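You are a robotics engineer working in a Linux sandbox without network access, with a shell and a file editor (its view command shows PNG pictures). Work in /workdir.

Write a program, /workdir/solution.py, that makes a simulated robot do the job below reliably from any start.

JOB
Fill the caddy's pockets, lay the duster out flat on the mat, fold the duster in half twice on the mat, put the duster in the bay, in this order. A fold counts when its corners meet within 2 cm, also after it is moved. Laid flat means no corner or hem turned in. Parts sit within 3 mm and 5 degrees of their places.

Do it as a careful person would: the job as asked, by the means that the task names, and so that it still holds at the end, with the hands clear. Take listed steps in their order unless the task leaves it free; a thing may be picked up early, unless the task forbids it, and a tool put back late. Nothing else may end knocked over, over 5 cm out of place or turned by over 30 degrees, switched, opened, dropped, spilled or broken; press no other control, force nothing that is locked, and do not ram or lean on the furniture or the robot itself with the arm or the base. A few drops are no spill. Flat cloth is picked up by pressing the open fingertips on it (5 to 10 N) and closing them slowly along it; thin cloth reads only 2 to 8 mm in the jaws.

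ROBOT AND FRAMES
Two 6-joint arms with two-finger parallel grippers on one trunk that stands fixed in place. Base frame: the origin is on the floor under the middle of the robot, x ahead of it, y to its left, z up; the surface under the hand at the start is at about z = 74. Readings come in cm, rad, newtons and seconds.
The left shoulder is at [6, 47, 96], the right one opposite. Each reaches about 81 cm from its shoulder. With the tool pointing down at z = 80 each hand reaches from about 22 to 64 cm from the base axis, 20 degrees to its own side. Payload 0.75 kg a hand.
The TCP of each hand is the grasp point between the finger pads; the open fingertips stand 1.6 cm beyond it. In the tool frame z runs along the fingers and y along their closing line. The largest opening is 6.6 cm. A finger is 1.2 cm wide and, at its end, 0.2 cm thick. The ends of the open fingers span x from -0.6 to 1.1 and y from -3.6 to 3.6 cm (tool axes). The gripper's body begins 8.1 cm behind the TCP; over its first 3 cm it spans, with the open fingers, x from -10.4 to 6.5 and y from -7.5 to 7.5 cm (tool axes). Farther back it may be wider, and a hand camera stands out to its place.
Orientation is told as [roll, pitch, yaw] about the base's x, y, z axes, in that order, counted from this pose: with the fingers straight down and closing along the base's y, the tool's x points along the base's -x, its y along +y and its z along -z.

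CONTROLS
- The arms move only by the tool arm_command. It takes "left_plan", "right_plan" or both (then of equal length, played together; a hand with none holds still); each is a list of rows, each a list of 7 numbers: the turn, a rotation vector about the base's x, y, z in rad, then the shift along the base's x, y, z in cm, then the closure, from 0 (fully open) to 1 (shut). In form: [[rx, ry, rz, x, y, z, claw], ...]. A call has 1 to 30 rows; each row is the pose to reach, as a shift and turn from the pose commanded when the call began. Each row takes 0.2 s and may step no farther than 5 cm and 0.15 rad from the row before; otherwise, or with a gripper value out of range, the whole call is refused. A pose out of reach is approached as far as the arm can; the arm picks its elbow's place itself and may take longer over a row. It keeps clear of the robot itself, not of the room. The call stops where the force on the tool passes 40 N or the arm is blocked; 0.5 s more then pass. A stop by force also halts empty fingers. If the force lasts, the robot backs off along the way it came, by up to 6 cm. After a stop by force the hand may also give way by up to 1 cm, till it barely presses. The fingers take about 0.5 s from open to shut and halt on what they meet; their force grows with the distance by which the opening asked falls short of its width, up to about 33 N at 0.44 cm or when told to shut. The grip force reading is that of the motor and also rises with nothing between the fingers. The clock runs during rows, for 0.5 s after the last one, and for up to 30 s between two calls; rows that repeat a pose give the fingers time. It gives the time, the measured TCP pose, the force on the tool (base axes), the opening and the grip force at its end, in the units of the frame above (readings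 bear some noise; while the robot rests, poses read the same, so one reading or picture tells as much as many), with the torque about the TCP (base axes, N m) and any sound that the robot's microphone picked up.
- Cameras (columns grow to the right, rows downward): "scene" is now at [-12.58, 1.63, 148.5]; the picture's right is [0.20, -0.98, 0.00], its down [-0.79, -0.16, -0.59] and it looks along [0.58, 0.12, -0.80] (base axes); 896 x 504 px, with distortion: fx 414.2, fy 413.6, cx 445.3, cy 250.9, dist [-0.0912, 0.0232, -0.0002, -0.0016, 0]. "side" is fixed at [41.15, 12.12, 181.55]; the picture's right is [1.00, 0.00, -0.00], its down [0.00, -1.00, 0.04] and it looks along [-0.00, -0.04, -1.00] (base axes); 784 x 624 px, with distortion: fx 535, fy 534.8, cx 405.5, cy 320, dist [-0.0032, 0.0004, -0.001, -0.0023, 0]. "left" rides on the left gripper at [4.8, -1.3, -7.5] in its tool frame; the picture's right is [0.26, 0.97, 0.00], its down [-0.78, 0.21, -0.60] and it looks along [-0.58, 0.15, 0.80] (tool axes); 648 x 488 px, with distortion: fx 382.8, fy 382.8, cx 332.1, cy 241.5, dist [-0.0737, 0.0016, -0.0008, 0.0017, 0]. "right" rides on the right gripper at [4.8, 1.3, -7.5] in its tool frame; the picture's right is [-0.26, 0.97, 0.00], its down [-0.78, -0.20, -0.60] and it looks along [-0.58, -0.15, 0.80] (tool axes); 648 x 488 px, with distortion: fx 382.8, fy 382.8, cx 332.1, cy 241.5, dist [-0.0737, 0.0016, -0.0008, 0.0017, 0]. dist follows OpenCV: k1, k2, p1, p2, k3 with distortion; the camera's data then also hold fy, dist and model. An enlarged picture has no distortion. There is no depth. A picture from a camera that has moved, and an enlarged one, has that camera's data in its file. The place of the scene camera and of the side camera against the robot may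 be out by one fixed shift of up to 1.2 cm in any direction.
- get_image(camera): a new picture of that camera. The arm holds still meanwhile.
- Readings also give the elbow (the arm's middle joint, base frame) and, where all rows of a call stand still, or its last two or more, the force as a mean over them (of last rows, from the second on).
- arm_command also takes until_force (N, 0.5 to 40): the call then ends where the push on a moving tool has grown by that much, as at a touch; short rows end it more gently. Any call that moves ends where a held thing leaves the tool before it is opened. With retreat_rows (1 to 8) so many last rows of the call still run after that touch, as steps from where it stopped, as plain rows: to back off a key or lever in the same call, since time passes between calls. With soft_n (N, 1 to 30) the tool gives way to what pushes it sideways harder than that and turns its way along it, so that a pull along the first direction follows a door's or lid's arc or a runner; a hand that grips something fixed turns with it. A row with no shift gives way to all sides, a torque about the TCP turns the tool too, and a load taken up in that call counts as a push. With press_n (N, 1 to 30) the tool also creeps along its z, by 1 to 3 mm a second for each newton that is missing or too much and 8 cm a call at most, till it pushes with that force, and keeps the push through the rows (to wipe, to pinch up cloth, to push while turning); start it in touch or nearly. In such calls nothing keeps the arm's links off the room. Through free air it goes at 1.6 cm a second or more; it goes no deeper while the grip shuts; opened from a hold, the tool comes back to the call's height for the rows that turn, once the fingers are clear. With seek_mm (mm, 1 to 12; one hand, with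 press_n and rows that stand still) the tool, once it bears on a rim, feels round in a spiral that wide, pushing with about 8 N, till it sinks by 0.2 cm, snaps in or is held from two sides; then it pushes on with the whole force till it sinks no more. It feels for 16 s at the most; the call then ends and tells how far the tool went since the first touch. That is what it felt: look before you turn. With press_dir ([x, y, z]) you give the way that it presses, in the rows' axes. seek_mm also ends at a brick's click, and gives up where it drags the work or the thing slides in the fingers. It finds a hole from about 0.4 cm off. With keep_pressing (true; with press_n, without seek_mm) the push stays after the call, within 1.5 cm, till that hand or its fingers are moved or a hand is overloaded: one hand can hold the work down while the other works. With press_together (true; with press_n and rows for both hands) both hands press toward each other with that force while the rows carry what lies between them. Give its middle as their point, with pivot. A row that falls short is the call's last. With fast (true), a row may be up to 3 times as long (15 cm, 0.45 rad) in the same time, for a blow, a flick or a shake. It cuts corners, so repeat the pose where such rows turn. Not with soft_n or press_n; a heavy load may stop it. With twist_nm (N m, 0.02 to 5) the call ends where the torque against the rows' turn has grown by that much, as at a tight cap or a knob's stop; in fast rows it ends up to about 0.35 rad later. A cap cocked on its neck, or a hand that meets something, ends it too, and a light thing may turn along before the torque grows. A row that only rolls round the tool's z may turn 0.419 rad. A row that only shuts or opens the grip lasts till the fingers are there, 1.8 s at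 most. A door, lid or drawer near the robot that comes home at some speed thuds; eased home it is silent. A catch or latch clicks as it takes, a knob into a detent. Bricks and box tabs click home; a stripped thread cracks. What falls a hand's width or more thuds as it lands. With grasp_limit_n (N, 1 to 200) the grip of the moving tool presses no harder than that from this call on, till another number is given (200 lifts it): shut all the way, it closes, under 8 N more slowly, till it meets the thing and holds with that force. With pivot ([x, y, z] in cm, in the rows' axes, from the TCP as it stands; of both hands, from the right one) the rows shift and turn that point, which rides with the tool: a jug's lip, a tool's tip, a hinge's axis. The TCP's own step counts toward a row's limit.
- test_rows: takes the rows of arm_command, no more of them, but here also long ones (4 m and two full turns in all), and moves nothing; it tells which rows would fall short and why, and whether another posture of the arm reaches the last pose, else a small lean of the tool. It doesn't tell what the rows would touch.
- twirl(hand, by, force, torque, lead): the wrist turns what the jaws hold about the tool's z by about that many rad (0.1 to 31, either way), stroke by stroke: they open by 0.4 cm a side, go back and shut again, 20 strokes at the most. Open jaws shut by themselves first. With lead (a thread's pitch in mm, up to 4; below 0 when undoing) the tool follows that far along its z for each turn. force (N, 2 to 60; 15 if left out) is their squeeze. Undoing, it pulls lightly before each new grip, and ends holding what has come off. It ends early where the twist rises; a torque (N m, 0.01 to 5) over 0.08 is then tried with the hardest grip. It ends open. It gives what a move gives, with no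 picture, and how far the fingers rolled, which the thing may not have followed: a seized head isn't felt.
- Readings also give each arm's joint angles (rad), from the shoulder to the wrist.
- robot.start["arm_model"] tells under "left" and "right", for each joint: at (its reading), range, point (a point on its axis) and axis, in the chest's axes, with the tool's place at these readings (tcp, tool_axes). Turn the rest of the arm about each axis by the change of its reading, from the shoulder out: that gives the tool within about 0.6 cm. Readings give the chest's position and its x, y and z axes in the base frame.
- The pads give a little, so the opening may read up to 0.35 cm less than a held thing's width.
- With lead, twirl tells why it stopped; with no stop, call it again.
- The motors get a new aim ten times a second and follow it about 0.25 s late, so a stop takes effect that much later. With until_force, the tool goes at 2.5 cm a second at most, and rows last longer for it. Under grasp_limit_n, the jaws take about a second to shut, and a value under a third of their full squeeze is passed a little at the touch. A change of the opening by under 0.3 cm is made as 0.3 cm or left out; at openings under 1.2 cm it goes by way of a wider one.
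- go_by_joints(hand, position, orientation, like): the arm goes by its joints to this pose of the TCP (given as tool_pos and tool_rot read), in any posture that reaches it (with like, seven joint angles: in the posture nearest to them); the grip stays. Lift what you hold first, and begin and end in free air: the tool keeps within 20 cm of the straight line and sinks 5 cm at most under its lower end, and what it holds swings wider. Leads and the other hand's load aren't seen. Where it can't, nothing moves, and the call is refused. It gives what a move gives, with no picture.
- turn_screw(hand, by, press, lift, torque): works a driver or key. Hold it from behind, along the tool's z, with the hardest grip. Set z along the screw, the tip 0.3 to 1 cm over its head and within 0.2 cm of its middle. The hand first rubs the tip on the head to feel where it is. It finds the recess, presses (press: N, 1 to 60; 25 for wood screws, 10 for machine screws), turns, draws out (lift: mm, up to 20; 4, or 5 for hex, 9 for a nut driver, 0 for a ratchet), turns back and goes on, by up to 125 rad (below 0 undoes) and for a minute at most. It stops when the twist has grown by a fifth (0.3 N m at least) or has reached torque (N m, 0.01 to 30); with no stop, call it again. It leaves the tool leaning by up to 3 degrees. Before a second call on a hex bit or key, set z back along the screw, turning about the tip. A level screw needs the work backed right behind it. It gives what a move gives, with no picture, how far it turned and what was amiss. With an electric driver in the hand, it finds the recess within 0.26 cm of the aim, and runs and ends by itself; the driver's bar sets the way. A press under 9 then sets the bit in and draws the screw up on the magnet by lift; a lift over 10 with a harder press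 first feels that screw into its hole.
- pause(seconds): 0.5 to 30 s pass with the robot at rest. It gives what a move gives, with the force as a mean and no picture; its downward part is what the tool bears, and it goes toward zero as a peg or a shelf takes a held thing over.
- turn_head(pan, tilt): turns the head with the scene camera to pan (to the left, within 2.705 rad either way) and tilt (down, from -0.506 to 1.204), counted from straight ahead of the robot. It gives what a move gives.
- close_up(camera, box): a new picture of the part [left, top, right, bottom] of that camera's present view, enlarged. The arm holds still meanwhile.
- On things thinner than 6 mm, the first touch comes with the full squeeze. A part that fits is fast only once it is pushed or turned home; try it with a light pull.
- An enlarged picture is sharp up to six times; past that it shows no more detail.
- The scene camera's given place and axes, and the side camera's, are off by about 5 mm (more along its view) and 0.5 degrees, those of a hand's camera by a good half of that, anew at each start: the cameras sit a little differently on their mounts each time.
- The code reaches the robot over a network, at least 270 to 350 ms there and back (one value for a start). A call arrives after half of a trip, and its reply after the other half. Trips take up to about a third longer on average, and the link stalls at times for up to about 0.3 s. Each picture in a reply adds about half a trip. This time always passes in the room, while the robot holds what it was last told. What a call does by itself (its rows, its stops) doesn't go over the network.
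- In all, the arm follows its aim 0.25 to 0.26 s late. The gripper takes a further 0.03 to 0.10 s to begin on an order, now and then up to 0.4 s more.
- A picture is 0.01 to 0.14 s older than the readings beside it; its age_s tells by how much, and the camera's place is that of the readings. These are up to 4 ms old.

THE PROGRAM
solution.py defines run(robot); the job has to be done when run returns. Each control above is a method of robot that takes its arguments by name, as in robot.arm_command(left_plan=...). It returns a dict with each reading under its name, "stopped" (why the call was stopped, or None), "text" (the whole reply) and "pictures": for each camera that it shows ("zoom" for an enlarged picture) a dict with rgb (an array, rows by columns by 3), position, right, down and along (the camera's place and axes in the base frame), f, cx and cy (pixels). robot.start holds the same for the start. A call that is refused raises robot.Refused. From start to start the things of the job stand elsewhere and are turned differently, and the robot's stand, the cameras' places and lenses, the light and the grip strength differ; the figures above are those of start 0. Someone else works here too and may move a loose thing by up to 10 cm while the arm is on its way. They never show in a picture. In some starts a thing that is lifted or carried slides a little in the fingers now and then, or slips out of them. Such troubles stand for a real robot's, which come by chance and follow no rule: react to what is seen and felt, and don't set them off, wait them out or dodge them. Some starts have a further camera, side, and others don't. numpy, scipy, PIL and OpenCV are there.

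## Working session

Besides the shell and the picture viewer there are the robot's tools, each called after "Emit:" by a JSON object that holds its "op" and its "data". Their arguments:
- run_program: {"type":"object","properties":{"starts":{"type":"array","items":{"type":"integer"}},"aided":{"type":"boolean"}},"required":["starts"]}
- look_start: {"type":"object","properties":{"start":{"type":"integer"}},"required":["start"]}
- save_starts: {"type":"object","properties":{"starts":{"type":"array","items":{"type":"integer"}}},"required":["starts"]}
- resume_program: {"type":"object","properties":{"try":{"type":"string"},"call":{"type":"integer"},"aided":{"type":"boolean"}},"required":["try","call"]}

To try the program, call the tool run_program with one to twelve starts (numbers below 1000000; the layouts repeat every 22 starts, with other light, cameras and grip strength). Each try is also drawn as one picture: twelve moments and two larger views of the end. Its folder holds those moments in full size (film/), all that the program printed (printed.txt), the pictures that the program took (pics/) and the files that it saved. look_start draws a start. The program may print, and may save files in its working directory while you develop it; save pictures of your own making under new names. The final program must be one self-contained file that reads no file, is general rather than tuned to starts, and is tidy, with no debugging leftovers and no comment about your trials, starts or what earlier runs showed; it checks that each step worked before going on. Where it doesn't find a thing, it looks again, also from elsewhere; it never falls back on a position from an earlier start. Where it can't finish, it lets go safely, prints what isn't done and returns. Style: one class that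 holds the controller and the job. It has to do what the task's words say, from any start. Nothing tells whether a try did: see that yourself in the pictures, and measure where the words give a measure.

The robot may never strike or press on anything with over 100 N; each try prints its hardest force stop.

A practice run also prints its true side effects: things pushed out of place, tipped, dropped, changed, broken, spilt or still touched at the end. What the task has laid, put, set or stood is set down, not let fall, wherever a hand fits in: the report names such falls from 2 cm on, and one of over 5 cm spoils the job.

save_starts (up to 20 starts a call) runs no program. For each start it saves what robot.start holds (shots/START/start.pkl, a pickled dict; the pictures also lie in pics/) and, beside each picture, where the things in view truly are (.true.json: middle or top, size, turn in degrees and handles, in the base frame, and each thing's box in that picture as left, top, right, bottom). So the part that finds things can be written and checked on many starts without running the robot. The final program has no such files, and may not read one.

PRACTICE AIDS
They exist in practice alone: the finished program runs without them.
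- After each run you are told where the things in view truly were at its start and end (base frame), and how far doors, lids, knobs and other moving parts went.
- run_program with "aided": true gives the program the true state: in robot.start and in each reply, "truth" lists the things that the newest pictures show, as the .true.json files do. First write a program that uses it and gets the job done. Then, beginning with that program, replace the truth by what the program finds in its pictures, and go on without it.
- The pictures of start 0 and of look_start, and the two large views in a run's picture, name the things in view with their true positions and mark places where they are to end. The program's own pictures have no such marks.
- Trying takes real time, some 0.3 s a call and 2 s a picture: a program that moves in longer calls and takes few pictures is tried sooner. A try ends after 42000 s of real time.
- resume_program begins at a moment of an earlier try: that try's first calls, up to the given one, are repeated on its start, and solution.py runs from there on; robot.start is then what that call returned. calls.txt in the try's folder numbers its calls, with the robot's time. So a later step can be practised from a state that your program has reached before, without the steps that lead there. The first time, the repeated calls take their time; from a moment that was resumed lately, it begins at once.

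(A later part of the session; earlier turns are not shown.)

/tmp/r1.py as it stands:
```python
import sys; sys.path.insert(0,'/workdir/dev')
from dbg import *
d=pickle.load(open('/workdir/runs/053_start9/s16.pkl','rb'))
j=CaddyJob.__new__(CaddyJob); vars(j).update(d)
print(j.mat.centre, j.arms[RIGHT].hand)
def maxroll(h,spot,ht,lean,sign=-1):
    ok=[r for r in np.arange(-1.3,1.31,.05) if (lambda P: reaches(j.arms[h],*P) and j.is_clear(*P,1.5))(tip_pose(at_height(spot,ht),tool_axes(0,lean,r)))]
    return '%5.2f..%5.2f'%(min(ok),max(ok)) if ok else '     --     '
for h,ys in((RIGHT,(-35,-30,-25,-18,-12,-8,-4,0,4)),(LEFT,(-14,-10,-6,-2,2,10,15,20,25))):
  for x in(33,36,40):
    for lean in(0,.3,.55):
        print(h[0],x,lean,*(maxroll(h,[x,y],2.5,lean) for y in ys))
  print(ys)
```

```bash
cd /workdir; grep -h -B1 -A3 NUDGE runs/04[0-9]*/log.txt | cut -c1-130 | head -50; grep -n "def tidy" -A14 dev/z1.py | cut -c1-240; grep -h -i -B1 -A2 "tidy" runs/0[45]*/log.txt | cut -c1-150 | head -24
```

```text
39:    def tidy(s,p):
40-        along,lift,roll=s.nxt('td'); y=p.corners[2:,1].mean(); h=L if y>3 else R_; s.note('TIDY',along,lift,roll,h)
41-        if not s.scoop(h,p,0.,along): return
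42-        start=s.tip(h)[:2]; run=9 if lift>5 else 7; end=np.array([start[0],max(start[1]-run,s.mat.centre[1]-17)]); back=start[1]-end[1]
43-        s.lead_packet(h,end,0.,((max(back-1.5,lift-1),lift,.5*roll),(2.,3.6,roll),(0,1.2,roll)),9); s.let_go([h],np.array([0,-2.]))
44-        s.laid=[end+[side*CLOTH/4,0] for side in(1,-1)]
45-    def back_to_mat(s,p):
46-        along,roll=s.nxt('bk'); h=R_; s.note('BACK',along,roll)
47-        if not s.scoop(h,p,FLOOR,along): return False
48-        end=np.array([max(s.mat.centre[0]-9.5,37)+along,min(s.mat.centre[1]-7,1)]); a=s.tip(h)[:2]
49-        s.carry({h:[(a+[0,3],9,tool_axes(p.yaw)),(a+[0,7],19,tool_axes(0.)),(end+[0,12],18,tool_axes(0.),(0,1)),(end+[0,19],15.5,tool_axes(0.),(0,1))]},speed=12,rest=3)
50-        s.lead_packet(h,end,0.,((17,12.5,.3*roll),(7,8.5,.7*roll),(1.5,3.4,roll),(0,1.2,roll))); s.let_go([h],np.array([0,-2.])); return True
51-    def packet_loop(s):
52-        p=s.packet_look('fold2')
53-        for k in range(3):
[489|p64|t1127|r4402]   hand [12.61 15.19 16.16 15.67] [1.18 1.17 1.82 0.05] 1.23 0.35 True [-0.24 -0.41]
[489|p64|t1127|r4402] TIDY 3.5 4 0.6 left
[492|p64|t1134|r4415]   at l e=[-0.1   0.18 -0.1 ] lean=-1 F=3.5
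[495|p64|t1141|r4451]   up l [42.45 11.73 75.3 ] o=0.42 g=33.2
--
[501|p65|t1152|r4496] LOOK 0.26 at [-10.04  -7.9 ] [15.   15.15 15.07 14.69] 2 [1.24 0.56 0.8  0.4 ] 1.00 0.09 true 0.26 top 3.1 [1.3, 0.9, 0.6, 2.1, 
[502|p66|t1152|r4498] ERR tidy max 2.1 top 3.1 | inL [ 0.21  0.9  -0.2 ] | inR [-0.18  1.4  -0.3 ] | outR [ 1.3  -0.12 -0.3 ]
[505|p67|t1160|r4511]   hand [13.37 15.04 15.6  15.85] [1.45 1.56 1.42 0.2 ] 1.28 0.29 True [-0.24 -0.22]
[505|p67|t1160|r4511] STOW 0 7 0.6
--
[496|p61|t1128|r4455]   hand [14.35 15.37 15.44 15.56] [0.7  2.19 1.17 0.11] 1.67 0.10 True [ 0.01 -0.34]
[496|p61|t1128|r4455] TIDY 0 9 0.6 left
[499|p61|t1136|r4471]   at l e=[-0.01  0.   -0.12] lean=-1 F=1.6
[503|p61|t1144|r4529]   up l [37.5   8.14 75.5 ] o=0.26 g=33.6
--
[507|p62|t1152|r4562] LOOK 0.28 at [-10.79  -0.45] [16.32 15.02 15.48 16.31] -1 [1.39 2.17 0.67 0.45] 1.76 0.18 true 0.27 top 2.9 [0.6, 2.1, 0.8, 2.1,
[508|p63|t1152|r4564] ERR tidy max 2.5 top 2.9 | inL [-1.11  1.79  0.3 ] | inR [-1.21  1.39 -0.1 ] | outR [-0.6 -0.6  0. ]
[511|p64|t1161|r4576]   hand [13.81 15.47 15.82 16.98] [1.44 1.96 1.26 0.58] 1.54 0.15 True [-0.   -0.45]
[511|p64|t1161|r4576] STOW 3.5 7 0.6
--
[331|p49|t758|r2606]   hand [16.3  14.91 13.74 15.75] [0.69 1.52 1.5  0.36] 1.31 0.23 True [-0.09  0.31]
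[331|p49|t758|r2606] TIDY 0 4 0.6 right
[334|p49|t766|r2619]   at r e=[-0.15 -0.18 -0.11] lean=-1 F=7.2
[337|p49|t771|r2656]   up r [ 35.6  -16.82  75.14] o=0.36 g=25.9
```

```bash
cd /workdir; cat dev/q4.py | cut -c1-260; sed -n 1,40p dev/q5.py | cut -c1-260; for r in 055 056 057 058 059 060 061; do echo == $r; grep -E "ERR|clasp|open" runs/${r}_start9/log.txt | cut -c1-120 | tail -7; done
```

```text
from q2 import *
class Q4(Q2):
    def rolled(s,hand,spot,height,yaw,roll):
        for r in sorted(np.arange(-1.05,1.06,.05),key=lambda r:abs(r-roll)):
            pose=tip_pose(at_height(spot,height),tool_axes(yaw,0.,r))
            if reaches(s.arms[hand],*pose) and s.is_clear(*pose,1.5): return pose
    def lead(s,hand,yaw,points,speed=12):
        for spot,height,roll in points:
            place,axes=s.rolled(hand,spot,height,yaw,roll)
            s.travel({hand:[(place+(s.goal(hand)[0]-s.pose(hand)[0])*UP,axes)]},speed=speed)
        s.note('  led',s.tip(hand),s.pose(hand)[1][:,2],'FL',s.corners()[s.far[0]])
    def left_end(s,centre,yaw):
        s.tag='leftend'; d=find_duster(s.scene(box(centre,14,0.)),square(centre,[12,10],yaw)); s.err4('leftend'); s.tag=None
        s.note('  left end',d.shape.corners[:2],d.shape.sides); return d.shape
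    def slip_out(s,hand,gap=1.6,run=4.):
        place,axes=s.goal(hand); way=unit(level(-axes[:,2]))
        s.travel({hand:[(None,None,gap),(),(place+run*way+1.*UP,),(place+1.5*run*way+7*UP,)]},speed=9); s.park(hand)
    def flip(s,h,sh,left_y,bite=2.4,deep=7.4,top=11.5,low=2.3,roll=1.0,short=2.2):
        u=toward(sh.yaw); v=across(u); s.note('strip',sh.corners,'FL',s.corners()[s.far[0]])
        s.clasp(h,sh.corners[3]-deep*u,v,bite=bite,gap=3.5,look=False); s.pic('clasped',sh.centre-7*v)
        d=max(sh.corners[0][1]-left_y,0); a=s.tip(h)[:2]-d*v
        s.lead(h,sh.yaw,[(a+.7*d*v,2.,0.),(a,2.,-.5)])
        e=s.left_end(sh.centre+(7-d)*v,sh.yaw); b=e.corners[0]-deep*u-short*v; m=(a+b)/2
        P=[(a+p*(b-a),top*np.sqrt(1-(2*p-1)**2),-r*roll) for p,r in((.08,.5),(.25,.5),(.5,.6),(.75,.85),(.92,1.))]
        s.lead(h,sh.yaw,P); s.pic('near',m+5*v,4.); s.lead(h,sh.yaw,[(b,low,-roll)],9); s.pic('down',m+5*v); s.own('down',h)
        s.slip_out(h); s.pic('free',m+7*v)
def main(j):
    sh=strip_state(j); j.flip(R_,sh,-9.6); j.save('pk.pkl')
    p=j.see_shape(); j.note('packet',p.corners,p.sides)
    if j.scoop2(R_,p): j.bay2(p); j.pic('bay',j.bay_centre())
from q4 import *
class Q5(Q4):
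    def clasp2(s,hand,spot,yaw,bite=2.9,gap=3.8,press=.25,lag=.55):
        v=across(toward(yaw)); pose=s.stance(hand,at_height(spot+(bite-gap/2)*v,.15),yaw,roll=.05,gap=gap)
        s.come_down({hand:pose},gap,5.); s.correct({hand:pose},press); s.note('  pressed',s.tip(hand),s.state[hand+'_wrist_force'])
        s.travel({hand:[(s.goal(hand)[0]+level(lag*v),)]},speed=4)
        s.gather({hand:level(gap/2*v)}); s.note('  shut',s.tip(hand),s.state[hand+'_wrist_force']); s.take_up([hand])
    def rel(s,h):
        C=s.corners(); s.note('   rel tip: lower',C[s.near[1]]-s.tip(h),'upper',C[s.far[1]]-s.tip(h))
    def flip2(s,h,sh,left_y,deep=7.4,top=11.3,low=2.3,roll=1.0,short=4.):
        u=toward(sh.yaw); v=across(u)
        s.clasp2(h,sh.corners[3]-deep*u,sh.yaw); s.pic('clasped',sh.centre-7*v); s.rel(h)
        d=max(sh.corners[0][1]-left_y,0); a=s.tip(h)[:2]-d*v
        s.lead(h,sh.yaw,[(a+.7*d*v,1.5,0.),(a,1.5,0.)])
        e=s.left_end(sh.centre+(7-d)*v,sh.yaw); s.rel(h); b=e.corners[0]-deep*u-short*v; m=(a+b)/2
        P=[(a+p*(b-a),top*np.sqrt(1-(2*p-1)**2),-r*roll) for p,r in((.08,0.),(.25,.1),(.5,.3),(.75,.7),(.92,1.))]
        s.lead(h,sh.yaw,P[:3]); s.pic('mid',m,10.); s.rel(h); s.lead(h,sh.yaw,P[3:]+[(b,low,-roll)],10); s.pic('down',m+5*v); s.rel(h)
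        s.slip_out(h); s.pic('free',m+7*v)
    def slide(s,h,spot,by,force=3,tag=''):
        C0=s.corners(); pose=s.stance(h,at_height(spot,.6),heading(spot-s.arms[h].shoulder[:2]),gap=0.)
        s.travel({h:[(np.r_[s.goal(h)[0][:2],max(s.goal(h)[0][2],pose[0][2]+5)],),(pose[0]+5*UP,pose[1],0.),(pose[0]+1.*UP,)]},rest=1); s.correct({h:pose},-.4)
        t0=s.tip(h); g=s.goal(h)[0]
        s.travel({h:[(g,)]*4+[(g+level(by)*k,) for k in np.linspace(.2,1,5)]+[(g+level(by),)]},press_n=force,press_dir=[0,0,-1])
        t1=s.tip(h); F=s.state[h+'_wrist_force']; s.aim[h]=s.reading(h); s.shift(h,5*UP,speed=12)
        s.pic('slid '+tag,C0.mean(0)[:2]-[5,5]); D=s.corners()-C0
        s.note('  SLIDE',tag,by,'tip',t1-t0,t1[2]-74,F,'\n      L1',D[s.near[0]],'L2',D[s.far[0]],'L3',D[s.far[1]],'L4',D[s.near[1]])
def main(j):
    sh=strip_state(j); h=R_; j.flip2(h,sh,-5.5)
    for k in range(3):
        C=j.corners()[:,:2]; top=C[j.near[1]]; err=(C[j.near[0]]+C[j.far[0]])/2-top
        if norm(err)<1.: err=np.array([0,1.5])
        j.slide(h,top-[2.2,2.2],err+.4*unit(err),force=(3,3,6)[k],tag=str(k))
    j.park(h); j.pic('end',j.corners().mean(0)[:2]-[7,7])
== 055
[44|p6|t571|r491] ERR down2 max 4.3 top 5.9 z3 0.1 | L4 [-2.9   0.31  0.3 ] | L2 [-1.5   0.11  0.  ] | L1 [ 0.59 -2.1   
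[47|p7|t577|r511] ERR fold2 max 4.3 top 4.7 z3 0.1 | L4 [-2.9   0.41  0.3 ] | L2 [-1.5   0.11  0.  ] | L1 [ 0.59 -2.1   
[51|p8|t584|r530] ERR open max 4.4 top 4.6 z3 0.1 | L4 [-2.9   0.41  0.3 ] | L2 [-1.5   0.21  0.1 ] | L1 [ 0.69 -2.1   0
[53|p9|t587|r549] ERR shut max 5.3 top 4.1 z3 0.1 | L4 [-2.8   0.31  0.1 ] | L2 [-1.5  -0.19  0.  ] | L1 [ 1.39 -2.9   0
[57|p10|t598|r614] ERR hangb max 5.5 top 20.4 z3 5.3 | L4 [-1.7   1.11  0.4 ] | L2 [-1.1 -0.2 -0.3] | L1 [ 1.79 -3.11  1
[62|p11|t605|r666] ERR downb max 5.4 top 4.2 z3 0.5 | L4 [-2.    0.41  0.3 ] | L2 [-1.3 -0.3  0. ] | L1 [ 1.59 -3.61  0.
[66|p12|t612|r695] ERR bay max 5.6 top 4.5 z3 0.5 | L4 [-1.9   0.41  0.3 ] | L2 [-1.3 -0.3  0. ] | L1 [ 1.69 -3.91  0.  
== 056
[10|p2|t532|r157] ERR hang max 3.4 top 22.3 | inL [ 0.5 -0.8 -0.9] | inR [-1.71 -1.99 -1.1 ] | outR [-1.31 -3.1   0.2 ]
[15|p3|t540|r207] ERR p0.0 d4.0 r0.6 l0.0  max 3.5 top 3.5 | inL [-0.2  0.2 -0.6] | inR [-3.1  -1.39 -0.4 ] | outR [-2.2
[21|p4|t551|r276] ERR p-0.4 d4.0 r0.6 l0.0  max 6.1 top 3.4 | inL [-1.2 -0.2 -0.4] | inR [-2.81 -2.19  0.2 ] | outR [-2.
[27|p5|t563|r351] ERR p0.4 d4.0 r0.6 l0.0  max 5.7 top 4.2 | inL [-0.9  0.6 -0.2] | inR [-3.3  -0.29  0.6 ] | outR [-4.2
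[33|p6|t574|r426] ERR p0.0 d8 r0.3 l0.0  max 6.2 top 4.2 | inL [-0.9  0.4  0. ] | inR [-3.91 -2.59  0.  ] | outR [-3.62 
[37|p8|t585|r470] ERR free max 6.3 top 3.9 | inL [-0.9  0.4  0. ] | inR [-4.01 -2.79  0.  ] | outR [-3.72 -5.09  0.  ]
== 057
[11|p3|t529|r155] ERR dragged max 27.7 top 6.0 | inL [-0.7  0.1 -0.1] | inR [ -4.19 -27.19   2.8 ] | outR [ -3.89 -26.09
[15|p4|t533|r198] ERR high mid max 22.1 top 15.8 | inL [-0.8  0.1 -0.1] | inR [ -3.76 -16.29  12.8 ] | outR [ -3.45 -15.
[19|p5|t538|r247] ERR high max 6.6 top 5.6 | inL [-0.8  0.  -0.1] | inR [-3.32 -5.29  2.1 ] | outR [-2.51 -3.69  4.8 ]
[25|p6|t547|r336] ERR back max 27.7 top 5.6 | inL [-0.7  0.2  0. ] | inR [ -4.19 -27.19   2.7 ] | outR [ -3.49 -25.49   
[28|p7|t550|r362] ERR low mid max 17.7 top 7.8 | inL [-0.7  0.2  0. ] | inR [ -4.06 -16.59   4.6 ] | outR [ -2.65 -15.29
[31|p8|t554|r379] ERR low max 6.3 top 5.1 | inL [-0.7  0.1  0. ] | inR [-3.52 -4.89  1.9 ] | outR [-2.01 -3.39  4.7 ]
[34|p9|t561|r396] ERR free max 5.4 top 4.1 | inL [-0.7  0.1  0. ] | inR [-2.51 -3.29  3.5 ] | outR [-0.7  1.   1.8]
== 058
[19|p6|t531|r91] ERR down max 5.5 top 5.1 | inL [-0.7 -0.2 -0.1] | inR [-2.71 -3.79  3.  ] | outR [-1.81 -1.59  4.4 ]
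[20|p7|t531|r95] ERR down max 5.5 top 5.1 | inL [-0.7 -0.2 -0.1] | inR [-2.71 -3.79  3.  ] | outR [-1.8  -1.39  4.4 ]
[23|p8|t543|r139] ERR free max 4.5 top 3.9 | inL [-0.8 -0.2 -0.2] | inR [-3.39  2.91  0.3 ] | outR [-1.19  3.5   0.3 ]
[31|p10|t556|r192] ERR clasped max 5.0 top 4.1 | inL [-0.7 -0.3 -0.1] | inR [-4.2  -0.69  2.4 ] | outR [-1.99  3.21  0.1
[32|p11|t556|r195] ERR clasp4 max 5.0 top 4.1 | inL [-0.7 -0.3 -0.1] | inR [-4.2  -0.69  2.4 ] | outR [-1.99  3.21  0.1 
[35|p12|t560|r210] ERR up max 12.7 top 8.7 | inL [-0.7 -0.3 -0.1] | inR [-4.17  8.31  8.5 ] | outR [2.21 3.99 0.4 ]
[40|p13|t569|r234] ERR moved max 14.6 top 5.1 | inL [-0.8 -0.5 -0.1] | inR [-2.45 14.01  0.5 ] | outR [3.91 3.99 0.5 ]
== 059
[20|p6|t532|r112] ERR down max 5.6 top 5.1 | inL [-0.8  0.4  0. ] | inR [-2.09  2.01  1.8 ] | outR [-3.29  3.41  2.9 ]
[23|p7|t544|r154] ERR free max 6.5 top 3.3 | inL [-0.8  0.5  0. ] | inR [-1.49  2.21  0.1 ] | outR [-3.98  5.11  0.5 ]
[29|p9|t553|r178] ERR open max 6.6 top 3.2 | inL [-0.8  0.5  0. ] | inR [-1.39  2.2   0.  ] | outR [-3.98  5.21  0.5 ]
[31|p10|t556|r195] ERR shut max 6.6 top 3.4 | inL [-0.7  0.6  0. ] | inR [-0.69  2.2   0.1 ] | outR [-3.48  5.61  0.5 ]
[34|p11|t561|r220] ERR dragged max 6.6 top 7.6 | inL [-1.   0.7  0. ] | inR [-0.79  1.7   0.  ] | outR [-4.28  5.01  0.5
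[39|p12|t568|r271] ERR downbay max 5.5 top 3.7 | inL [-0.9  1.4 -0.1] | inR [-0.7  1.1  0.5] | outR [-3.49  3.91  1.8 ]
[42|p13|t574|r290] ERR bay max 5.5 top 3.3 | inL [-0.9  1.3 -0.1] | inR [-0.7  1.2  0.3] | outR [-3.49  3.81  1.8 ]
== 060
[16|p4|t529|r81] ERR mid max 17.5 top 15.1 | inL [-0.8  0.4  0. ] | inR [ -2.24 -10.09  12.3 ] | outR [-2.13 -9.99 14.  
[20|p5|t534|r105] ERR down max 5.1 top 4.8 | inL [-0.8  0.4  0. ] | inR [-2.8   0.21  1.4 ] | outR [-4.29  2.01  1.9 ]
[23|p6|t546|r133] ERR free max 5.5 top 5.1 | inL [-0.8  0.4  0. ] | inR [-2.7   0.31  0.6 ] | outR [-4.69  2.42  1.6 ]
[28|p7|t556|r158] ERR slid 0 max 5.5 top 4.5 | inL [-0.7  0.4  0. ] | inR [-2.1   0.41  0.7 ] | outR [-4.29  3.01  1.6 ]
[33|p8|t564|r180] ERR slid 1 max 5.5 top 4.5 | inL [-0.7  0.5  0. ] | inR [-2.    0.51  0.7 ] | outR [-4.19  3.31  1.5 ]
[38|p9|t572|r198] ERR slid 2 max 5.5 top 4.5 | inL [-0.8  0.5  0. ] | inR [-2.    0.61  0.7 ] | outR [-3.99  3.51  1.5 ]
[40|p10|t576|r202] ERR end max 5.5 top 4.5 | inL [-0.8  0.5  0. ] | inR [-2.    0.61  0.7 ] | outR [-3.99  3.51  1.5 ]
== 061
[13|p4|t538|r117] ERR f9 max 29.3 top 3.4 | inL [-0.7  0.2  0. ] | inR [ -0.6 -29.1   0. ] | outR [ -0.3 -28.8   0.1]
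[15|p5|t541|r129] ERR back max 29.5 top 2.6 | inL [-0.7  0.2  0. ] | inR [ -1.  -29.3   0. ] | outR [ -0.8 -29.1   0.1]
[20|p6|t549|r169] ERR f16 max 29.4 top 1.8 | inL [-0.7  0.2  0. ] | inR [ -1.  -29.2   0. ] | outR [ -0.8 -29.    0.1]
[22|p7|t552|r183] ERR back max 29.4 top 1.7 | inL [-0.7  0.3  0. ] | inR [ -1.3 -29.1   0. ] | outR [ -1.1 -28.9   0.1]
[28|p8|t562|r237] ERR shut max 25.2 top 4.7 | inL [-0.5  0.2  0. ] | inR [ -1.49 -24.99   0.  ] | outR [ -1.29 -24.7    
[31|p9|t566|r267] ERR up max 24.3 top 4.3 | inL [-0.2  0.3 -0.1] | inR [ -0.08 -24.    -0.1 ] | outR [  0.72 -22.5    0.
[33|p10|t570|r288] ERR hang max 6.2 top 21.7 | inL [ 0.7 -1.3 -0.3] | inR [-0.91 -4.1  -4.5 ] | outR [ 0.08 -5.5  -2.7 ]
```

```bash
cd /workdir; for r in 047 048 049 050 052 080; do for d in runs/${r}_*; do grep -E "ERR (fold1|fold2|tidy|bay)|FOLD2|TIDY|STOW" $d/log.txt | sed -E 's/^\[[^]]*\] //' | awk -v d=${d#runs/} '/ERR fold1/{f=$0; next} /FOLD2/{k=$0; next} /ERR fold2/{sub("ERR fold1","",f); sub("top.*","",f); print d, "|", f, "|", substr(k,6,18), "|", substr($0,11)} /ERR (tidy|bay)/{printf "        %s %s\n",$2,$4}'; done; done | sed -E 's/ +/ /g; s/_start/:/; s/([0-9]\.[0-9])[0-9]/\1/g' | awk '/^ /{printf " ;%s",$0; next}{printf "\n%s",$0}' | cut -c1-230
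```

```text
047:10 | [-1. -0.5 0. ] [-1.3 -0.5 -0.3] | (0.0, 4, 0.7) | max 4.6 top 2.9 [0.2 0.8 0.1 ] [ 0.5 -3.2 0.1 ] [-0.2 1.1 0.6 ] [-0.6 1.1 0.3 ]
047:19 | [-0.2 0.1 -0.1] [-0.4 -0.7 -1.5 ] | (1.0, 4, 0.7) | max 13.1 top 3.2 [2.6 3.0 0.1 ] [-4.5 -7.9 0.4 ] [1.9 0.7 0.1 ] [-0.1 4.2 0.1 ]
048:10 | [-0.5 0.2 0. ] [-0.5 0. -0.2] | c l | max 2.1 top 2.6 | top [-1.5 0.5 0.4] | in-top [-1. 1.8 -0.1] | in-bot [-0.7 1.4 -0.1]
048:11 | [-2.3 -2.3 -0.6 ] [-1.8 -0.5 0. ] | a h | max 3.6 top 3.8 | top [0.0 1.3 0.8 ] | in-top [-1.1 3.3 -0.2 ] | in-bot [-0.3 2.8 0. ]
048:13 | [-0.5 -0.2 -0.1] [-1.4 -0.4 -0.4 ] | b h | max 1.6 top 2.1 | top [0.0 1. 0.3 ] | in-top [-0.3 1.5 0.3 ] | in-bot [-0.7 1. 0.1 ]
048:14 | [-0.9 -0.4 -0.2] [-1.2 -0.1 0. ] | c h | max 3.0 top 2.8 | top [-0. 3. 0.4] | in-top [-0.3 2.6 0.2] | in-bot [0.6 2.4 0.2]
048:14 | [-1.1 1.2 0. ] [-0.8 1.3 -0.1] | a l | max 22.0 top 5.3 | top [-0.2 -1.1 0.4] | in-top [-0.3 8.7 0. ] | in-bot [ -6.5 -12.4 0. ]
048:15 | [-3.8 0.7 0. ] [-1.1 2.5 -0.3 ] | c h | max 6.3 top 2.8 | top [-3.4 4.1 -0.2 ] | in-top [-3.9 4.8 -0.3 ] | in-bot [-1.3 -0.0 1.1 ]
048:16 | [-0.1 -0.3 -0.2 ] [-0.9 -0.3 0. ] | a l | max 4.4 top 2.5 | top [-3.1 2.7 1.3 ] | in-top [-3.6 0.8 0.3 ] | in-bot [-1.8 1.2 0.2 ]
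048:16 | [ 1.3 -1.2 -0.4 ] [-1.8 -1.5 0.1 ] | b h | max 2.5 top 3.8 | top [1.1 2.1 0.4 ] | in-top [0.6 2.4 0. ] | in-bot [0.5 1.7 0. ]
048:6 | [-1.7 0.2 -0.1] [-0.8 -0.2 -0.8] | c l | max 3.1 top 2.4 | top [1.2 1.1 0.2] | in-top [-1.8 1.9 0. ] | in-bot [0.1 0.3 0.2]
048:6 | [-0.3 0.8 -0.2] [-0.7 -0.3 -0.1] | a h | max 2.5 top 2.5 | top [0.4 0.8 0.5] | in-top [-0.9 2.3 0.6 ] | in-bot [-0.7 1.2 0.1]
048:8 | [-0.9 0.7 0. ] [-0.7 0.6 -0.2 ] | a h | max 20.2 top 4.3 | top [-0.2 0.8 -0.5 ] | in-top [-4.1 8.1 -2.5 ] | in-bot [ 0.4 -11.5 -2.5 ]
048:9 | [-0.6 -0.2 0. ] [-1.3 -0.2 -0.6] | b l | max 2.1 top 2.6 | top [-0.7 1.9 0.2 ] | in-top [-1.0 1.7 0.1 ] | in-bot [-0.2 1. 0. ]
048:9 | [-0.4 -0.5 -0.1] [-0.8 -0.7 0. ] | c h | max 3.0 top 2.3 | top [-0.6 2.9 0.3 ] | in-top [-0.4 2.8 0. ] | in-bot [-0.0 2.2 0. ]
049:10 | [-0.3 1.7 -1.3] [-0.1 0.8 -0.5] | (5.5, 11) 3 0.7 x | max 26.6 top 4.2 | top [0.2 2.5 2.2] | in-top [ 0.0 15.7 -0.2 ] | in-bot [-17.9 -3.8 1.5 ]
049:13 | [-1.0 1.4 -1.2 ] [-1.0 0.9 -0.8 ] | (4.5, 8, 11.5) 0 | max 21.4 top 6.1 | top [-2.1 1.2 0. ] | in-top [-4.5 16.2 0.1 ] | in-bot [-14.3 -2.7 0. ]
049:15 | [-0.7 0.1 0. ] [-1.2 -0.5 -0.4 ] | (5.5, 11) 3 0 x | max 3.2 top 2.7 | top [-0.2 2.2 0.2 ] | in-top [-0.3 2.5 0. ] | in-bot [-1.8 2.5 0. ]
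049:6 | [-1. 1.1 -0.4] [-0.3 0.7 -0.1] | (5.5, 11) 3 0 x | max 3.5 top 2.2 | top [ 2.2 -0.9 0.7 ] | in-top [2.2 0.9 0.1 ] | in-bot [-0.8 0.8 0.1]
049:6 | [-1.2 -0.5 -0.8] [-0.9 -1. 0. ] | (4.5, 8, 11.5) 2. | max 26.3 top 3.8 | top [1.1 4. 0.7 ] | in-top [ 1.6 19.8 0. ] | in-bot [-10.1 -3.6 0. ]
049:7 | [-1.6 0.2 0.6 ] [-1.1 -0.0 -0.1 ] | (4.5, 8, 11.5) 0 | max 9.6 top 5.8 | top [-0.9 -1.8 -0.2 ] | in-top [-8.4 3.9 -0.4 ] | in-bot [-7.0 -1.6 -0.5 ]
050:12 | [-1.3 0.8 0.1 ] [-0.8 -0.4 -0.2 ] | S 0 (0.8, 1.1) | max 19.1 top 3.2 | in-bot [ 5.0 -8.5 0. ] | in-top [ 11.7 -15.1 0. ] | top [ 7.1 -2.7 0. ]
050:13 | [-0.1 1.1 -0.1 ] [-0.0 -0.8 -0.5 ] | S 0 (0.8, 1.1) | max 10.6 top 2.7 | in-bot [1.9 0.4 0. ] | in-top [10.1 2.9 0.1 ] | top [9.9 2.5 0.5 ]
050:13 | [ 0.3 0.2 -1.3] [-0.5 -0.1 -0.1] | T 5 (1.1, 0.8) | max 5.3 top 1.9 | in-bot [0.7 0.4 0.4] | in-top [-1.3 4.6 0.5 ] | top [-2.2 4.4 1.7 ]
050:16 | [-1.2 -0.5 -0.1 ] [-1.0 -0.5 0.6 ] | T 8 (0, 1.1) | max 7.4 top 2.6 | in-bot [0.3 0.2 0.3 ] | in-top [ 0.7 7.3 -0.2 ] | top [1.4 7.1 0. ]
050:6 | [ 0. -0.9 -0.1] [-0.6 -0.9 -1.2] | T 8 (1.1, 0.8) | max 9.1 top 4.1 | in-bot [7.9 1.7 0. ] | in-top [8.6 2.6 0.1 ] | top [7.6 3.7 1.1 ]
050:8 | [-2.0 -1.9 -0.3 ] [ 0.6 -1.5 -2.3 ] | P 5 (0, 1.1) | max 4.0 top 2.9 | in-bot [ 0.4 -0.4 0.6] | in-top [ 2.5 -0.9 0.3 ] | top [-0.4 -2.0 2.8 ]
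050:9 | [-0.8 -0.6 0. ] [-0.5 -0.3 -0.6] | T 5 (0.8, 1.1) | max 2.4 top 2.4 | in-bot [ 1.1 -1.3 0. ] | in-top [ 1.6 -1.1 0. ] | top [ 2. -1.3 0.1 ]
050:9 | [-0.3 2.6 0.7 ] [-0.7 -1. 0. ] | T 8 (1.1, 0.8) | max 10.2 top 4.7 | in-bot [-3.6 3.8 0. ] | in-top [4.6 9.0 0.2 ] | top [5.6 6.2 0. ]
052:0 | [-0.6 -0.0 0. ] [-0.9 0.0 0. ] | 0.6 | max 2.1 top 2.7 | inL [-0.0 -0.5 -0.1 ] | inR [-0.4 0.2 -0.2 ] | outR [ 1.0 -1.3 -0.2 ] ; tidy 2.1
052:1 | [-0.9 -0.4 0. ] [-0.6 -0.9 0. ] | 0.9 | max 2.6 top 2.8 | inL [-1.4 0.4 0.3 ] | inR [-1.6 -0.0 0. ] | outR [-0.8 -2.0 0.1 ] ; tidy 2.5
052:10 | [-1.1 0. -0.1] [-0.9 -0.5 0.1] | 0.6 | max 2.4 top 2.8 | inL [-1.9 0.6 -0.5] | inR [-1.1 0.1 -0.5] | outR [-0.5 -1.4 -0.4] ; tidy 3.2 ; bay 4.2 ; tidy 5.5
052:13 | [-1.2 0.1 -0.4 ] [-0.1 -1.3 -2.5 ] | 0.6 | max 8.1 top 3.1 | inL [-0.4 -0.4 0. ] | inR [-2.8 0.3 0. ] | outR [-6.2 -5.1 0. ]
052:16 | [ 0.2 0. -0.2] [-0.4 -0.4 -1. ] | 0.6 | max 1.4 top 2.5 | inL [-0.1 0.2 -0.1] | inR [-1.2 0.0 -0.8 ] | outR [-0.2 -0.6 -1.1 ] ; tidy 2.2
052:16 | [-0.5 -1.1 -0.6 ] [-0.6 -0.9 0. ] | 0.9 | max 5.4 top 3.4 | inL [-1.7 0.5 -0.9 ] | inR [-0.5 -0.5 -0.9 ] | outR [-4.7 -2.2 -0.9 ]
052:3 | [-0.3 0.1 -0.2] [-1.4 -0.4 -0.2 ] | 0.6 | max 3.1 top 3.4 | inL [-0.6 0.6 -0.2] | inR [-1. 0.1 -0.3 ] | outR [-1.8 -2.2 -0.3 ] ; tidy 3.4
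052:5 | [-0.7 0.4 -0.1] [-1.4 -0.4 0. ] | 0.9 | max 3.4 top 2.7 | inL [ 0.1 0.5 -0.8] | inR [-2.4 -1.5 -1.3 ] | outR [ 0.9 -1.4 -1.3 ] ; tidy 3.4 ; bay 2.0
052:8 | [-0. 0.3 -0.9] [-0.6 0.0 -0.9 ] | 0.6 | max 1.7 top 2.4 | inL [ 0.2 0.1 -0.9] | inR [-0.5 0.2 -0.9 ] | outR [ 0.7 -0.8 -1.2 ] ; tidy 1.7 ; bay 2.5
052:9 | [-0.2 -0.1 -1.7] [-0.5 0.2 0.1] | 0.6 | max 2.5 top 3.8 | inL [-1.9 0.8 -1.4 ] | inR [-1.6 0.4 -1.5 ] | outR [-1.6 0.2 -1.6 ] ; tidy 2.9
052:9 | [-1.2 0.8 -1.1] [-0.5 0.5 -0.9] | 0.9 | max 4.3 top 2.7 | inL [ 2.6 0.6 -0.4 ] | inR [ 2.8 -0.0 -1.1 ] | outR [ 4. -0.5 -1.6 ] ; tidy 4.1 ; bay 3.7 ; tidy 4.3
080:0 | [-0.8 -0.4 -0.1 ] [-0.4 -0.7 -1.4 ] | A | max 2.4 top 3.0 [2.1 0.8] [2.3 0.4] [ 1.8 -0.5] ; bay 3.0
080:13 | [-0.1 -0.1 -0.2] [-1. -0.7 -0.3 ] | A | max 3.1 top 3.9 [ 2.6 -1.4] [ 2.9 -1.0] [ 0.6 -0.5]
080:13 | [-0.8 0.0 -0.2 ] [-1.3 -0.2 -0.1 ] | B | max 7.6 top 2.2 [ 2.3 -0.4] [ 3.5 -6.5] [ 2.7 -0.8]
080:13 | [-0.2 1.1 -1.1 ] [ 0.3 0. -1.4] | A | max 5.1 top 2.1 [ 2.7 -1.4] [-0.3 1.6 ] [-1.0 1.6]
080:13 | [-1.3 0.7 0.4 ] [-0.8 -0.0 -0.2 ] | B | max 4.7 top 2.0 [ 1.9 -0.3] [-1.6 2.4] [-1.5 2.7]
080:14 | [-1.2 0.4 0.1] [-0.7 -0.1 -0.2] | B | max 3.7 top 1.9 [0.5 0.5] [0.7 3.5] [-1. 2.4]
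080:14 | [-1.2 0.4 -0.4] [-0.9 -0. -0.2] | A | max 2.4 top 2.7 [1.6 0.4] [2. 0.1] [-0.1 -1. ]
080:5 | [-0.2 1. 0.1] [ 0.7 -0.7 -1.6] | B | max 4.6 top 2.1 [ 3.3 -1.7] [ 4.4 -1.1] [ 2.1 -2.1]
080:8 | [-0.9 0.7 -0.3 ] [-0.3 0.7 -0.5 ] | B | max 5.7 top 2.7 [4.1 3.9] [2.8 1.9] [2.5 1.9]
080:9 | [-0.3 0.1 -0.1] [-0.3 0.1 -0.1] | B | max 3.2 top 2.4 [1.9 0.0] [ 2. -0.1] [-0.4 1.9 ]
```

```bash
cd /workdir; sed -n 355,388p dev/f_052.py; grep -n "def lead_packet" -A8 dev/f_052.py; grep -n "def straddle" -A7 dev/f_052.py; grep -n "def gather" -A12 dev/f_052.py;  grep -n "def pinch(" -A20 dev/f_052.py; for r in 047 048 049 050 052 080; do echo "$r: $(grep -h 'ERR fold1' runs/${r}_*/log.txt | python3 -c "
import sys,re
for l in sys.stdin:
    v=[[float(x) for x in g.split()] for g in re.findall(r'\[([-\d. e]+)\]',l)]
    if len(v)>=2: print('%.1f/%.1f'%(v[0][0],v[1][0]),end=' ')
")"; done; grep -n "ahead\|bias" dev/f_044.py dev/f_078.py dev/x4.py dev/z1.py dev/r1.py | grep -i "ends\|bias" | cut -c1-200
```

```text
    # ------------------------------------------------------------ folding

    def is_on_mat(self, shape):
        return bool(np.abs((shape.corners - self.mat.centre) @ about_z(self.mat.yaw)[:2, :2]).max() < MAT_HALF + 0.5)

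    def first_fold_pinches(self, shape):
        """Pinches at both ends of the flat duster's middle line, or None if it doesn't lie right."""
        if not (has_shape(shape, CLOTH, CLOTH, 1.15) and self.is_on_mat(shape) and abs(shape.yaw) < 0.35):
            return None
        ends = {LEFT: shape.corners[:2].mean(0), RIGHT: shape.corners[2:].mean(0)}
        line = heading(ends[LEFT] - ends[RIGHT])
        poses = {hand: self.stance(hand, at_height(ends[hand] - 2.2 * SIDE[hand] * toward(line), 0.3),
                                   line - np.pi * (hand == LEFT), 0.3) for hand in SIDE}
        return poses if all(poses.values()) else None

    def fold_lengthwise(self, poses):
        """Hang the duster from its middle line and lay it down with the crease toward the robot."""
        if not self.pinch(poses):
            self.put_back(*SIDE)
            return
        hold, end = Bag(facing=True), np.array([max(self.mat.centre[0] - 14, 34.0), self.work_centre()[1]])
        self.hang_between(hold, end + [19, 0], 15.5, speed=10, rest=3)
        self.lay_down(self.apart(hold, [(end + [back, 0], height)
                                        for back, height in ((14, 11.5), (8, 9.5), (1.5, 4.5), (0, 3.2), (0, 1.0))]), 10)
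        self.let_go(SIDE, np.array([-3.5, 0]))
        self.laid = [end + [0, side * hold.width / 2] for side in (1, -1)]

    def lead_packet(self, hand, end, yaw, points, speed=10):
        """Lead the packet by its crease toward an end, through points (distance before it, height, roll)."""
        left = across(toward(yaw))
        self.lay_down({hand: [(end + back * left, height, tool_axes(yaw, 0.0, roll), -SIDE[hand] * left)
                              for back, height, roll in points]}, speed)

383:    def lead_packet(self, hand, end, yaw, points, speed=10):
384-        """Lead the packet by its crease toward an end, through points (distance before it, height, roll)."""
385-        left = across(toward(yaw))
386-        self.lay_down({hand: [(end + back * left, height, tool_axes(yaw, 0.0, roll), -SIDE[hand] * left)
387-                              for back, height, roll in points]}, speed)
388-
389-    def fold_across(self, strip, roll=0.6):
390-        """Fold the strip in half toward the caddy.
391-
113:    def straddle(self, hand, pose, gap):
114-        """Shut the fingers on what stands up between them, without pressing on the cloth below."""
115-        self.come_down({hand: pose}, gap, 5.0)
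116-        self.gather({hand: 0.0})
117-        self.take_up([hand])
118-
119-    def smooth_out(self, sweeps, further=0.0):
120-        """Set pinches down and open the fingers along the cloth, so that it lies flat again."""
70:    def gather(self, slides, **options):
71-        """Shut the fingers slowly along the cloth, while each hand slides as given."""
72-        paths = {}
73-        for hand, slide in slides.items():
74-            place, gap = self.goal(hand)[0], self.gap[hand]
75-            steps = [gap] * (4 if options else 1) + list(np.arange(gap - 0.65, 1.6, -0.65)) + [1.3, 0.55, 0.0]
76-            paths[hand] = [(place + slide * (1 - step / gap), None, step) for step in steps]
77-        self.travel(paths, **options)
78-
79-    def holds_cloth(self, hand):
80-        return self.opening(hand) > 0.08
81-
82-    def take_up(self, hands):
95:    def pinch(self, poses, gap=4.5, inward=None):
96-        """Press the open fingertips on the cloth and pinch it up. True if every hand has it.
97-
98-        Of two hands, each keeps its inner finger still, so that they don't pull against one another.
99-        A hand that comes up empty tries again, harder, and a little nearer to the inward point.
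100-        """
101-        middle, empty = np.mean([place for place, _ in poses.values()], 0), dict(poses)
102-        for force in (self.first_force, 7, 9):
103-            self.come_down(empty, gap)
104-            self.gather({hand: level(axes[:, 1]) * (axes[:, 1] @ unit(level(middle - place))) * (gap / 2 - 0.1)
105-                         for hand, (place, axes) in empty.items()}, press_n=force, press_dir=[0, 0, -1])
106-            self.take_up(empty)
107-            empty = {hand: (place if inward is None else place + level(unit(inward - place[:2])), axes)
108-                     for hand, (place, axes) in empty.items() if not self.holds_cloth(hand)}
109-            if not empty:
110-                break
111-        return all(map(self.holds_cloth, poses))
112-
113-    def straddle(self, hand, pose, gap):
114-        """Shut the fingers on what stands up between them, without pressing on the cloth below."""
115-        self.come_down({hand: pose}, gap, 5.0)
047: -1.0/-1.3 -3.5/-1.0 -2.9/-0.0 -0.2/-0.5 
048: -0.5/-0.5 -2.4/-1.8 -0.5/-1.4 -0.9/-1.2 -1.1/-0.8 -2.2/-1.8 -3.8/-1.1 -0.2/-1.0 1.3/-1.9 -6.0/0.2 -1.7/-0.8 -0.3/-0.7 -0.9/-0.7 -0.6/-1.3 -0.4/-0.8 
049: -0.3/-0.1 -1.0/-0.4 -2.7/-1.1 -1.2/-3.9 -1.0/-1.0 -0.7/-1.3 2.9/-0.6 -1.0/-0.3 -1.2/-0.9 -1.6/-1.1 -2.9/-2.3 
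050: -1.3/-0.8 -0.1/-0.1 0.3/-0.5 -0.9/-0.8 -1.3/-1.1 0.0/-0.6 -2.1/0.6 -0.1/-4.3 -0.8/-0.5 -0.4/-0.7 
052: -0.6/-0.9 -1.1/-2.0 -0.9/-0.7 -1.1/-0.9 -0.3/0.1 -1.2/-0.2 -3.4/-0.7 -5.2/-1.5 -1.0/-1.9 -1.2/-1.1 0.2/-0.5 -3.9/-2.9 -0.6/-0.7 -0.3/-1.4 -0.7/-1.4 -0.0/-1.1 -0.7/-1.5 -0.4/-2.4 -0.9/-0.3 -1.3/0.0 -0.8/-2.2 -0.0/-0.6 -1.9/-1.5 -0.2/-0.5 -1.2/-0.5 -1.1/-0.9 
080: -4.0/-1.3 -0.7/0.6 -0.8/-0.4 -2.1/-0.6 -1.2/-1.0 -0.8/-6.8 -0.9/-0.7 -0.1/-1.0 -0.8/-1.3 -0.2/0.3 -1.3/-0.8 -1.2/-0.7 -4.5/-2.1 -1.2/-0.9 -3.1/0.8 -2.8/-0.6 -0.2/0.7 0.6/-0.6 -0.5/0.9 -0.9/-0.3 -0.3/-0.3 
dev/f_078.py:4:    first_force, hem_along, nip_gate, fold_bias = 4, 3.3, 0.2, {LEFT: 0.45, RIGHT: 0.45}
dev/f_078.py:411:        spots = {hand: ends[hand] - 2.2 * SIDE[hand] * toward(line) - self.fold_bias[hand] * across(toward(line)) for hand in SIDE}
dev/r1.py:23:        s.note('FOLD1',s.fold_bias); C=s.corners(); o=np.argsort(-C[:,0]); s.far=sorted(o[:2],key=lambda k:-C[k,1]); s.near=sorted(o[2:],key=lambda k:-C[k,1])
dev/r1.py:73:    j.fold_bias=[{L:.45,R_:.45},{L:.55,R_:.9},{L:.8,R_:.8}][i%3]
dev/r1.py:77:    j.restore('/workdir/runs/052_start9/s227.pkl'); j.n=0; j.log=[]; vars(j).pop('first_force',None); j.fold_bias={L:.55,R_:.9}
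```

```bash
cd /workdir; grep -nE "SURVEY|MOVE|!!|STOP|stop|picked|put " runs/095_start16/log.txt | cut -c1-150 | sed -n 1,60p | tail -32; grep -n "def plans\|def plan\|def fill_caddy\|def grips\|def aside\|def spare" src/e_caddy.py; sed -n '/def fill_caddy/,$p' src/e_caddy.py
```

```text
88:[107|p31|t220|r359]   picked True [ 0.06 -0.    0.04] 2.52 true [ 25.91 -35.98] foot 0.0 yaw 54.0 tilt 0
89:[108|p31|t222|r363]    STOPPED stopped in row 6 (right hand): the held thing left the tool; the commanded pose is now the measured one
90:[109|p31|t223|r365]   put False 0.0
91:[112|p32|t228|r376] SURVEY SSSSFFu [ 40.16 -52.33]
92:[112|p32|t228|r376]    !! torch [ 46.24 -38.04  75.35] true [ 42.65 -38.16] foot -0.7 yaw 96.0 tilt 93
93:[112|p32|t228|r376]    !! line tester [ 29.25 -33.88  76.1 ] true [ 32.34 -32.45] foot 0.0 yaw 88.0 tilt 90
94:[112|p32|t228|r377] MOVE torch right seat cost 2.9 lean 75 w 2.2 [ 46.24 -38.04] [ 34.03 -59.29]
97:[118|p34|t244|r418]    STOPPED stopped in row 4 (right hand): the force on the tool passed its limit at 44 N (the readings are from after the stop)
98:[119|p34|t246|r424]   picked False None 4.35 true [ 42.65 -38.16] foot -0.7 yaw 96.0 tilt 93
100:[126|p36|t262|r470] SURVEY SSSSFFu [ 40.16 -52.33]
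101:[126|p36|t262|r470]    !! torch [ 46.59 -38.08  75.23] true [ 42.65 -38.16] foot -0.7 yaw 96.0 tilt 93
102:[126|p36|t262|r470]    !! line tester [ 29.25 -33.88  76.1 ] true [ 32.34 -32.45] foot 0.0 yaw 88.0 tilt 90
103:[126|p36|t262|r471] MOVE lens cleaner right seat cost 0.0 lean 0 w 3.2000000000000006 [ 30.82 -28.  ] [ 33.68 -45.7 ]
106:[133|p38|t276|r503]   picked True [ 0.02 -0.   -0.19] 2.96 true [ 30.76 -28.08] foot 0.0 yaw -121.0 tilt 0
119:[142|p40|t293|r551]   put True 2.96
120:[145|p41|t299|r566] SURVEY SSSSFFS [ 40.15 -52.33]
121:[145|p41|t299|r566]    !! torch [ 47.07 -38.2   75.23] true [ 42.65 -38.16] foot -0.7 yaw 96.0 tilt 93
122:[145|p41|t299|r566]    !! line tester [ 29.2  -33.93  76.1 ] true [ 32.34 -32.45] foot 0.0 yaw 88.0 tilt 90
123:[145|p41|t299|r566] MOVE line tester right seat cost 1.6 lean 53 w 2.6 [ 29.2  -33.93] [ 33.85 -52.49]
125:[147|p41|t305|r576]   picked False None 4.98 true [ 32.34 -32.45] foot 0.0 yaw 88.0 tilt 90
127:[153|p43|t315|r599] SURVEY SSSSFFS [ 40.15 -52.33]
128:[153|p43|t315|r599]    !! torch [ 47.07 -38.21  75.23] true [ 42.65 -38.16] foot -0.7 yaw 96.0 tilt 93
129:[153|p43|t315|r599]    !! line tester [ 29.29 -33.95  76.1 ] true [ 32.34 -32.45] foot 0.0 yaw 88.0 tilt 90
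130:[153|p43|t315|r599] MOVE line tester right seat cost 1.8 lean 60 w 2.6 [ 29.29 -33.95] [ 33.85 -52.49]
133:[159|p45|t326|r628]   picked True [ 0.11 -0.    0.01] 2.52 true [ 32.24 -32.45] foot 0.0 yaw -145.0 tilt 90
151:[172|p48|t352|r710]   put True 2.52
152:[175|p49|t359|r732] SURVEY SSSSFSS [ 40.13 -52.33]
153:[175|p49|t359|r732]    !! torch [ 47.08 -38.2   75.23] true [ 42.65 -38.16] foot -0.7 yaw 96.0 tilt 93
154:[176|p50|t359|r743] SURVEY SSSSFSS [ 40.13 -52.33]
155:[176|p50|t359|r743]    !! torch [ 47.07 -38.2   75.23] true [ 42.65 -38.16] foot -0.7 yaw 96.0 tilt 93
156:[177|p51|t359|r754] SURVEY SSSSFSS [ 40.13 -52.33]
157:[177|p51|t359|r754]    !! torch [ 47.08 -38.2   75.23] true [ 42.65 -38.16] foot -0.7 yaw 96.0 tilt 93
113:    def plan_move(self, hand, part, targets, rim=0.0, skews=(0.0,)):
133:    def plan_seating(self, part):
136:    def plan_aside(self, hand, part):
156:    def plan_next(self, loose):
303:    def fill_caddy(self):
    def fill_caddy(self):
        """Seat the parts one by one, looking anew before each. True once all sit in their pockets."""
        vain_looks = 0
        for _ in range(5 * len(PARTS)):
            seen = self.survey()
            if seen and all(map(self.is_seated, PARTS)):
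                return True
            loose = [part for part in PARTS if seen and part.name in self.found and not self.is_seated(part)]
            plan = self.plan_next(loose) if loose else None
            if plan:
                self.move_part(plan)
                continue
            vain_looks += 1
            if vain_looks == 3:
                break
            self.failures.clear()
        return False
```

```bash
cd /workdir; sed -n '/# ---* plann/,/def pick/p' src/e_caddy.py | head -130; grep -n "BAY_HALF *=\|BAY_MIDDLE *=\|FLOOR *=\|MAT_HALF *=" src/*.py
```

```text
    # ------------------------------------------------------------ planning

    def blocks(self, besides=None):
        """All that stands on the bench, as blocks (pose, half widths, height)."""
        parts = [part for part in PARTS if part.name in self.found and part is not besides]
        return [(self.found[part.name], part.half, part.height) for part in parts] + caddy_blocks(self.caddy)

    def room(self, pose, gap, blocks):
        """How far the gripper keeps from the blocks; below zero where it can't be at all."""
        points = body(*pose, gap)
        return clearance(points, blocks) if self.is_clear(*pose, gap) and points[:, 2].min() > TABLE + 0.1 else -1.0

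    def pose_cost(self, hand, pose, gap, blocks):
        """How awkward a pose is for the arm and among the blocks; infinite if it won't do."""
        arm = self.arms[hand]
        room = self.room(pose, gap, blocks) if reaches(arm, *pose, 1.5) else -1.0
        if room < 0.15 or not reaches(arm, pose[0] + 3 * UP, pose[1]):
            return np.inf
        stretch = norm(pose[0] - arm.hand * pose[1][:, 2] - arm.shoulder)
        return (np.arccos(np.clip(-pose[1][2, 2], -1, 1)) + 0.6 * max(1.6 - room, 0) ** 2
                + 0.08 * max(stretch - 55, 0) + 0.5 * max(0.6 - inverse(arm, *pose)[4], 0))

    def can_approach(self, hand, pose, gap):
        start = pose[0] + drawn_back(pose), pose[1]
        return reaches(self.arms[hand], *start, 0.5) and self.is_clear(*start, gap)

    def plan_move(self, hand, part, targets, rim=0.0, skews=(0.0,)):
        """The easiest grip that takes the part from where it is to one of the target poses, or None.

        With skews the fingers may also close askew on a box, and turn it into line.
        """
        blocks, source, best = self.blocks(part), self.found[part.name], None
        for grip, width in grips(part):
            gap = min(width + 2.2, FULL_GAP)
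            put, target = min(((self.pose_cost(hand, joined(target, grip), width + 1.0, blocks), target)
                               for target in targets), key=itemgetter(0))
            for spin, skew in product(spins(part), skews if put < np.inf else ()):
                take = joined((spin[0], about_z(skew) @ spin[1]), grip)
                key = (hand, part.name, *np.round((source[1] @ take[1])[:, 2] * 3))
                cost = put + 2 * abs(skew) + self.pose_cost(hand, joined(source, take), gap, blocks)
                cost += [0, 0.3, 1.5, np.inf][min(self.failures[key], 3)]
                if cost < (best.cost if best else np.inf) and self.can_approach(hand, joined(source, take), gap):
                    best = Bag(hand=hand, part=part, take=take, grip=grip, width=width, gap=gap, target=target,
                               rim=rim, cost=cost, key=key, held=None)
        return best

    def plan_seating(self, part):
        return self.plan_move(RIGHT, part, [joined(self.pocket_pose(part), spin) for spin in spins(part)], RIM - FLOOR)

    def plan_aside(self, hand, part):
        """A move to a free spot near the right arm: upright if that can be, else turned so that it can."""
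        if self.handled[part.name] > 2:
            return None
        spots = self.mat.centre + np.mgrid[-14:13:2.0, -29:-5:2.0].reshape(2, -1).T
        shoulder, pose = self.arms[RIGHT].shoulder[:2], self.found[part.name]
        crowd = cdist(spots, [other[0][:2] for other in self.found.values()]).min(1)
        free = block_distance(within(self.caddy, at_height(spots, 1.0)), CADDY_HALF, CADDY_HEIGHT)
        costs = 0.25 * np.abs(norm(spots - shoulder) - 42) + np.maximum(32 - spots[:, 0], 0) - np.minimum(crowd, 12)
        spots = spots[np.argsort(costs + 100 * ((free < 5) | (crowd < 6)))][:40:8]
        options = [(at_height(spot, 0.0), np.eye(3)) for spot in spots]
        if pose[1][2, 2] < 0.5:
            turned = [about_z(heading(shoulder - spot) - heading(pose[1][:, 2])) @ pose[1] for spot in spots]
            options += [(at_height(spot, pose[0][2] - TABLE) - part.height / 2 * axes[:, 2], axes)
                        for spot, axes in zip(spots, turned)]
        skews = np.linspace(-0.6, 0.6, 7) if len(part.half) > 1 else (0.0,)
        plans = (self.plan_move(hand, part, [joined(option, spin) for spin in spins(part, option[1][2, 2] > 0.5)],
                                skews=skews) for option in options)
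        return next(filter(None, plans), None)

    def plan_next(self, loose):
        """Seat a part, front row first; or else set it, or a part in its way, where it can be gripped."""
        row = [part for part in loose if part.pocket[0] == loose[0].pocket[0]]
        places = [pose[0] for part in row for pose in (self.found[part.name], self.pocket_pose(part))]
        nearness = {part.name: norm(places - self.found[part.name][0]).min() for part in loose[len(row):]}
        others = sorted((part for part in loose if nearness.get(part.name, 99) < 14), key=lambda p: nearness[p.name])
        plans = chain(map(self.plan_seating, row), (self.plan_aside(RIGHT, part) for part in row + others),
                      (self.plan_aside(LEFT, part) for part in row), map(self.plan_seating, loose[len(row):]))
        return next(filter(None, plans), None)

    # ------------------------------------------------------------ moving the parts

    def ferry(self, hand, path, gap, blocks, load=np.zeros((0, 3))):
        """Go up, across and down into a path, as low as the hand and its load stay clear."""
        start, points = self.goal(hand), np.vstack([hull_of(gap), load])
        for height in np.arange(max(start[0][2], path[0][0][2]), TABLE + 60, 1.0):
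            ends = [(np.r_[place[:2], height], axes, gap) for place, axes in (start, path[0])]
            rows = [row[hand] for row in rows_between(self.arms, *({hand: end} for end in ends), 2.0, 0.2, 2)]
            if height > TABLE + 22 or all(self.is_clear(*row) and placed(row, points)[:, 2].min() > TABLE + 2.5
                                          and clearance(placed(row, points), blocks) > 2.5 for row in rows):
                break
        return self.travel({hand: [ends[0][:2], (), ends[1], (), *path]}, speed=16, rest=2)

    def holds_part(self, plan):
        return -0.6 < self.opening(plan.hand) - plan.width < 0.3

    def pick(self, plan):
src/c_parts.py:11:BAY_MIDDLE, BAY_HALF = 6.8, np.array([9.4, 10.2])
```

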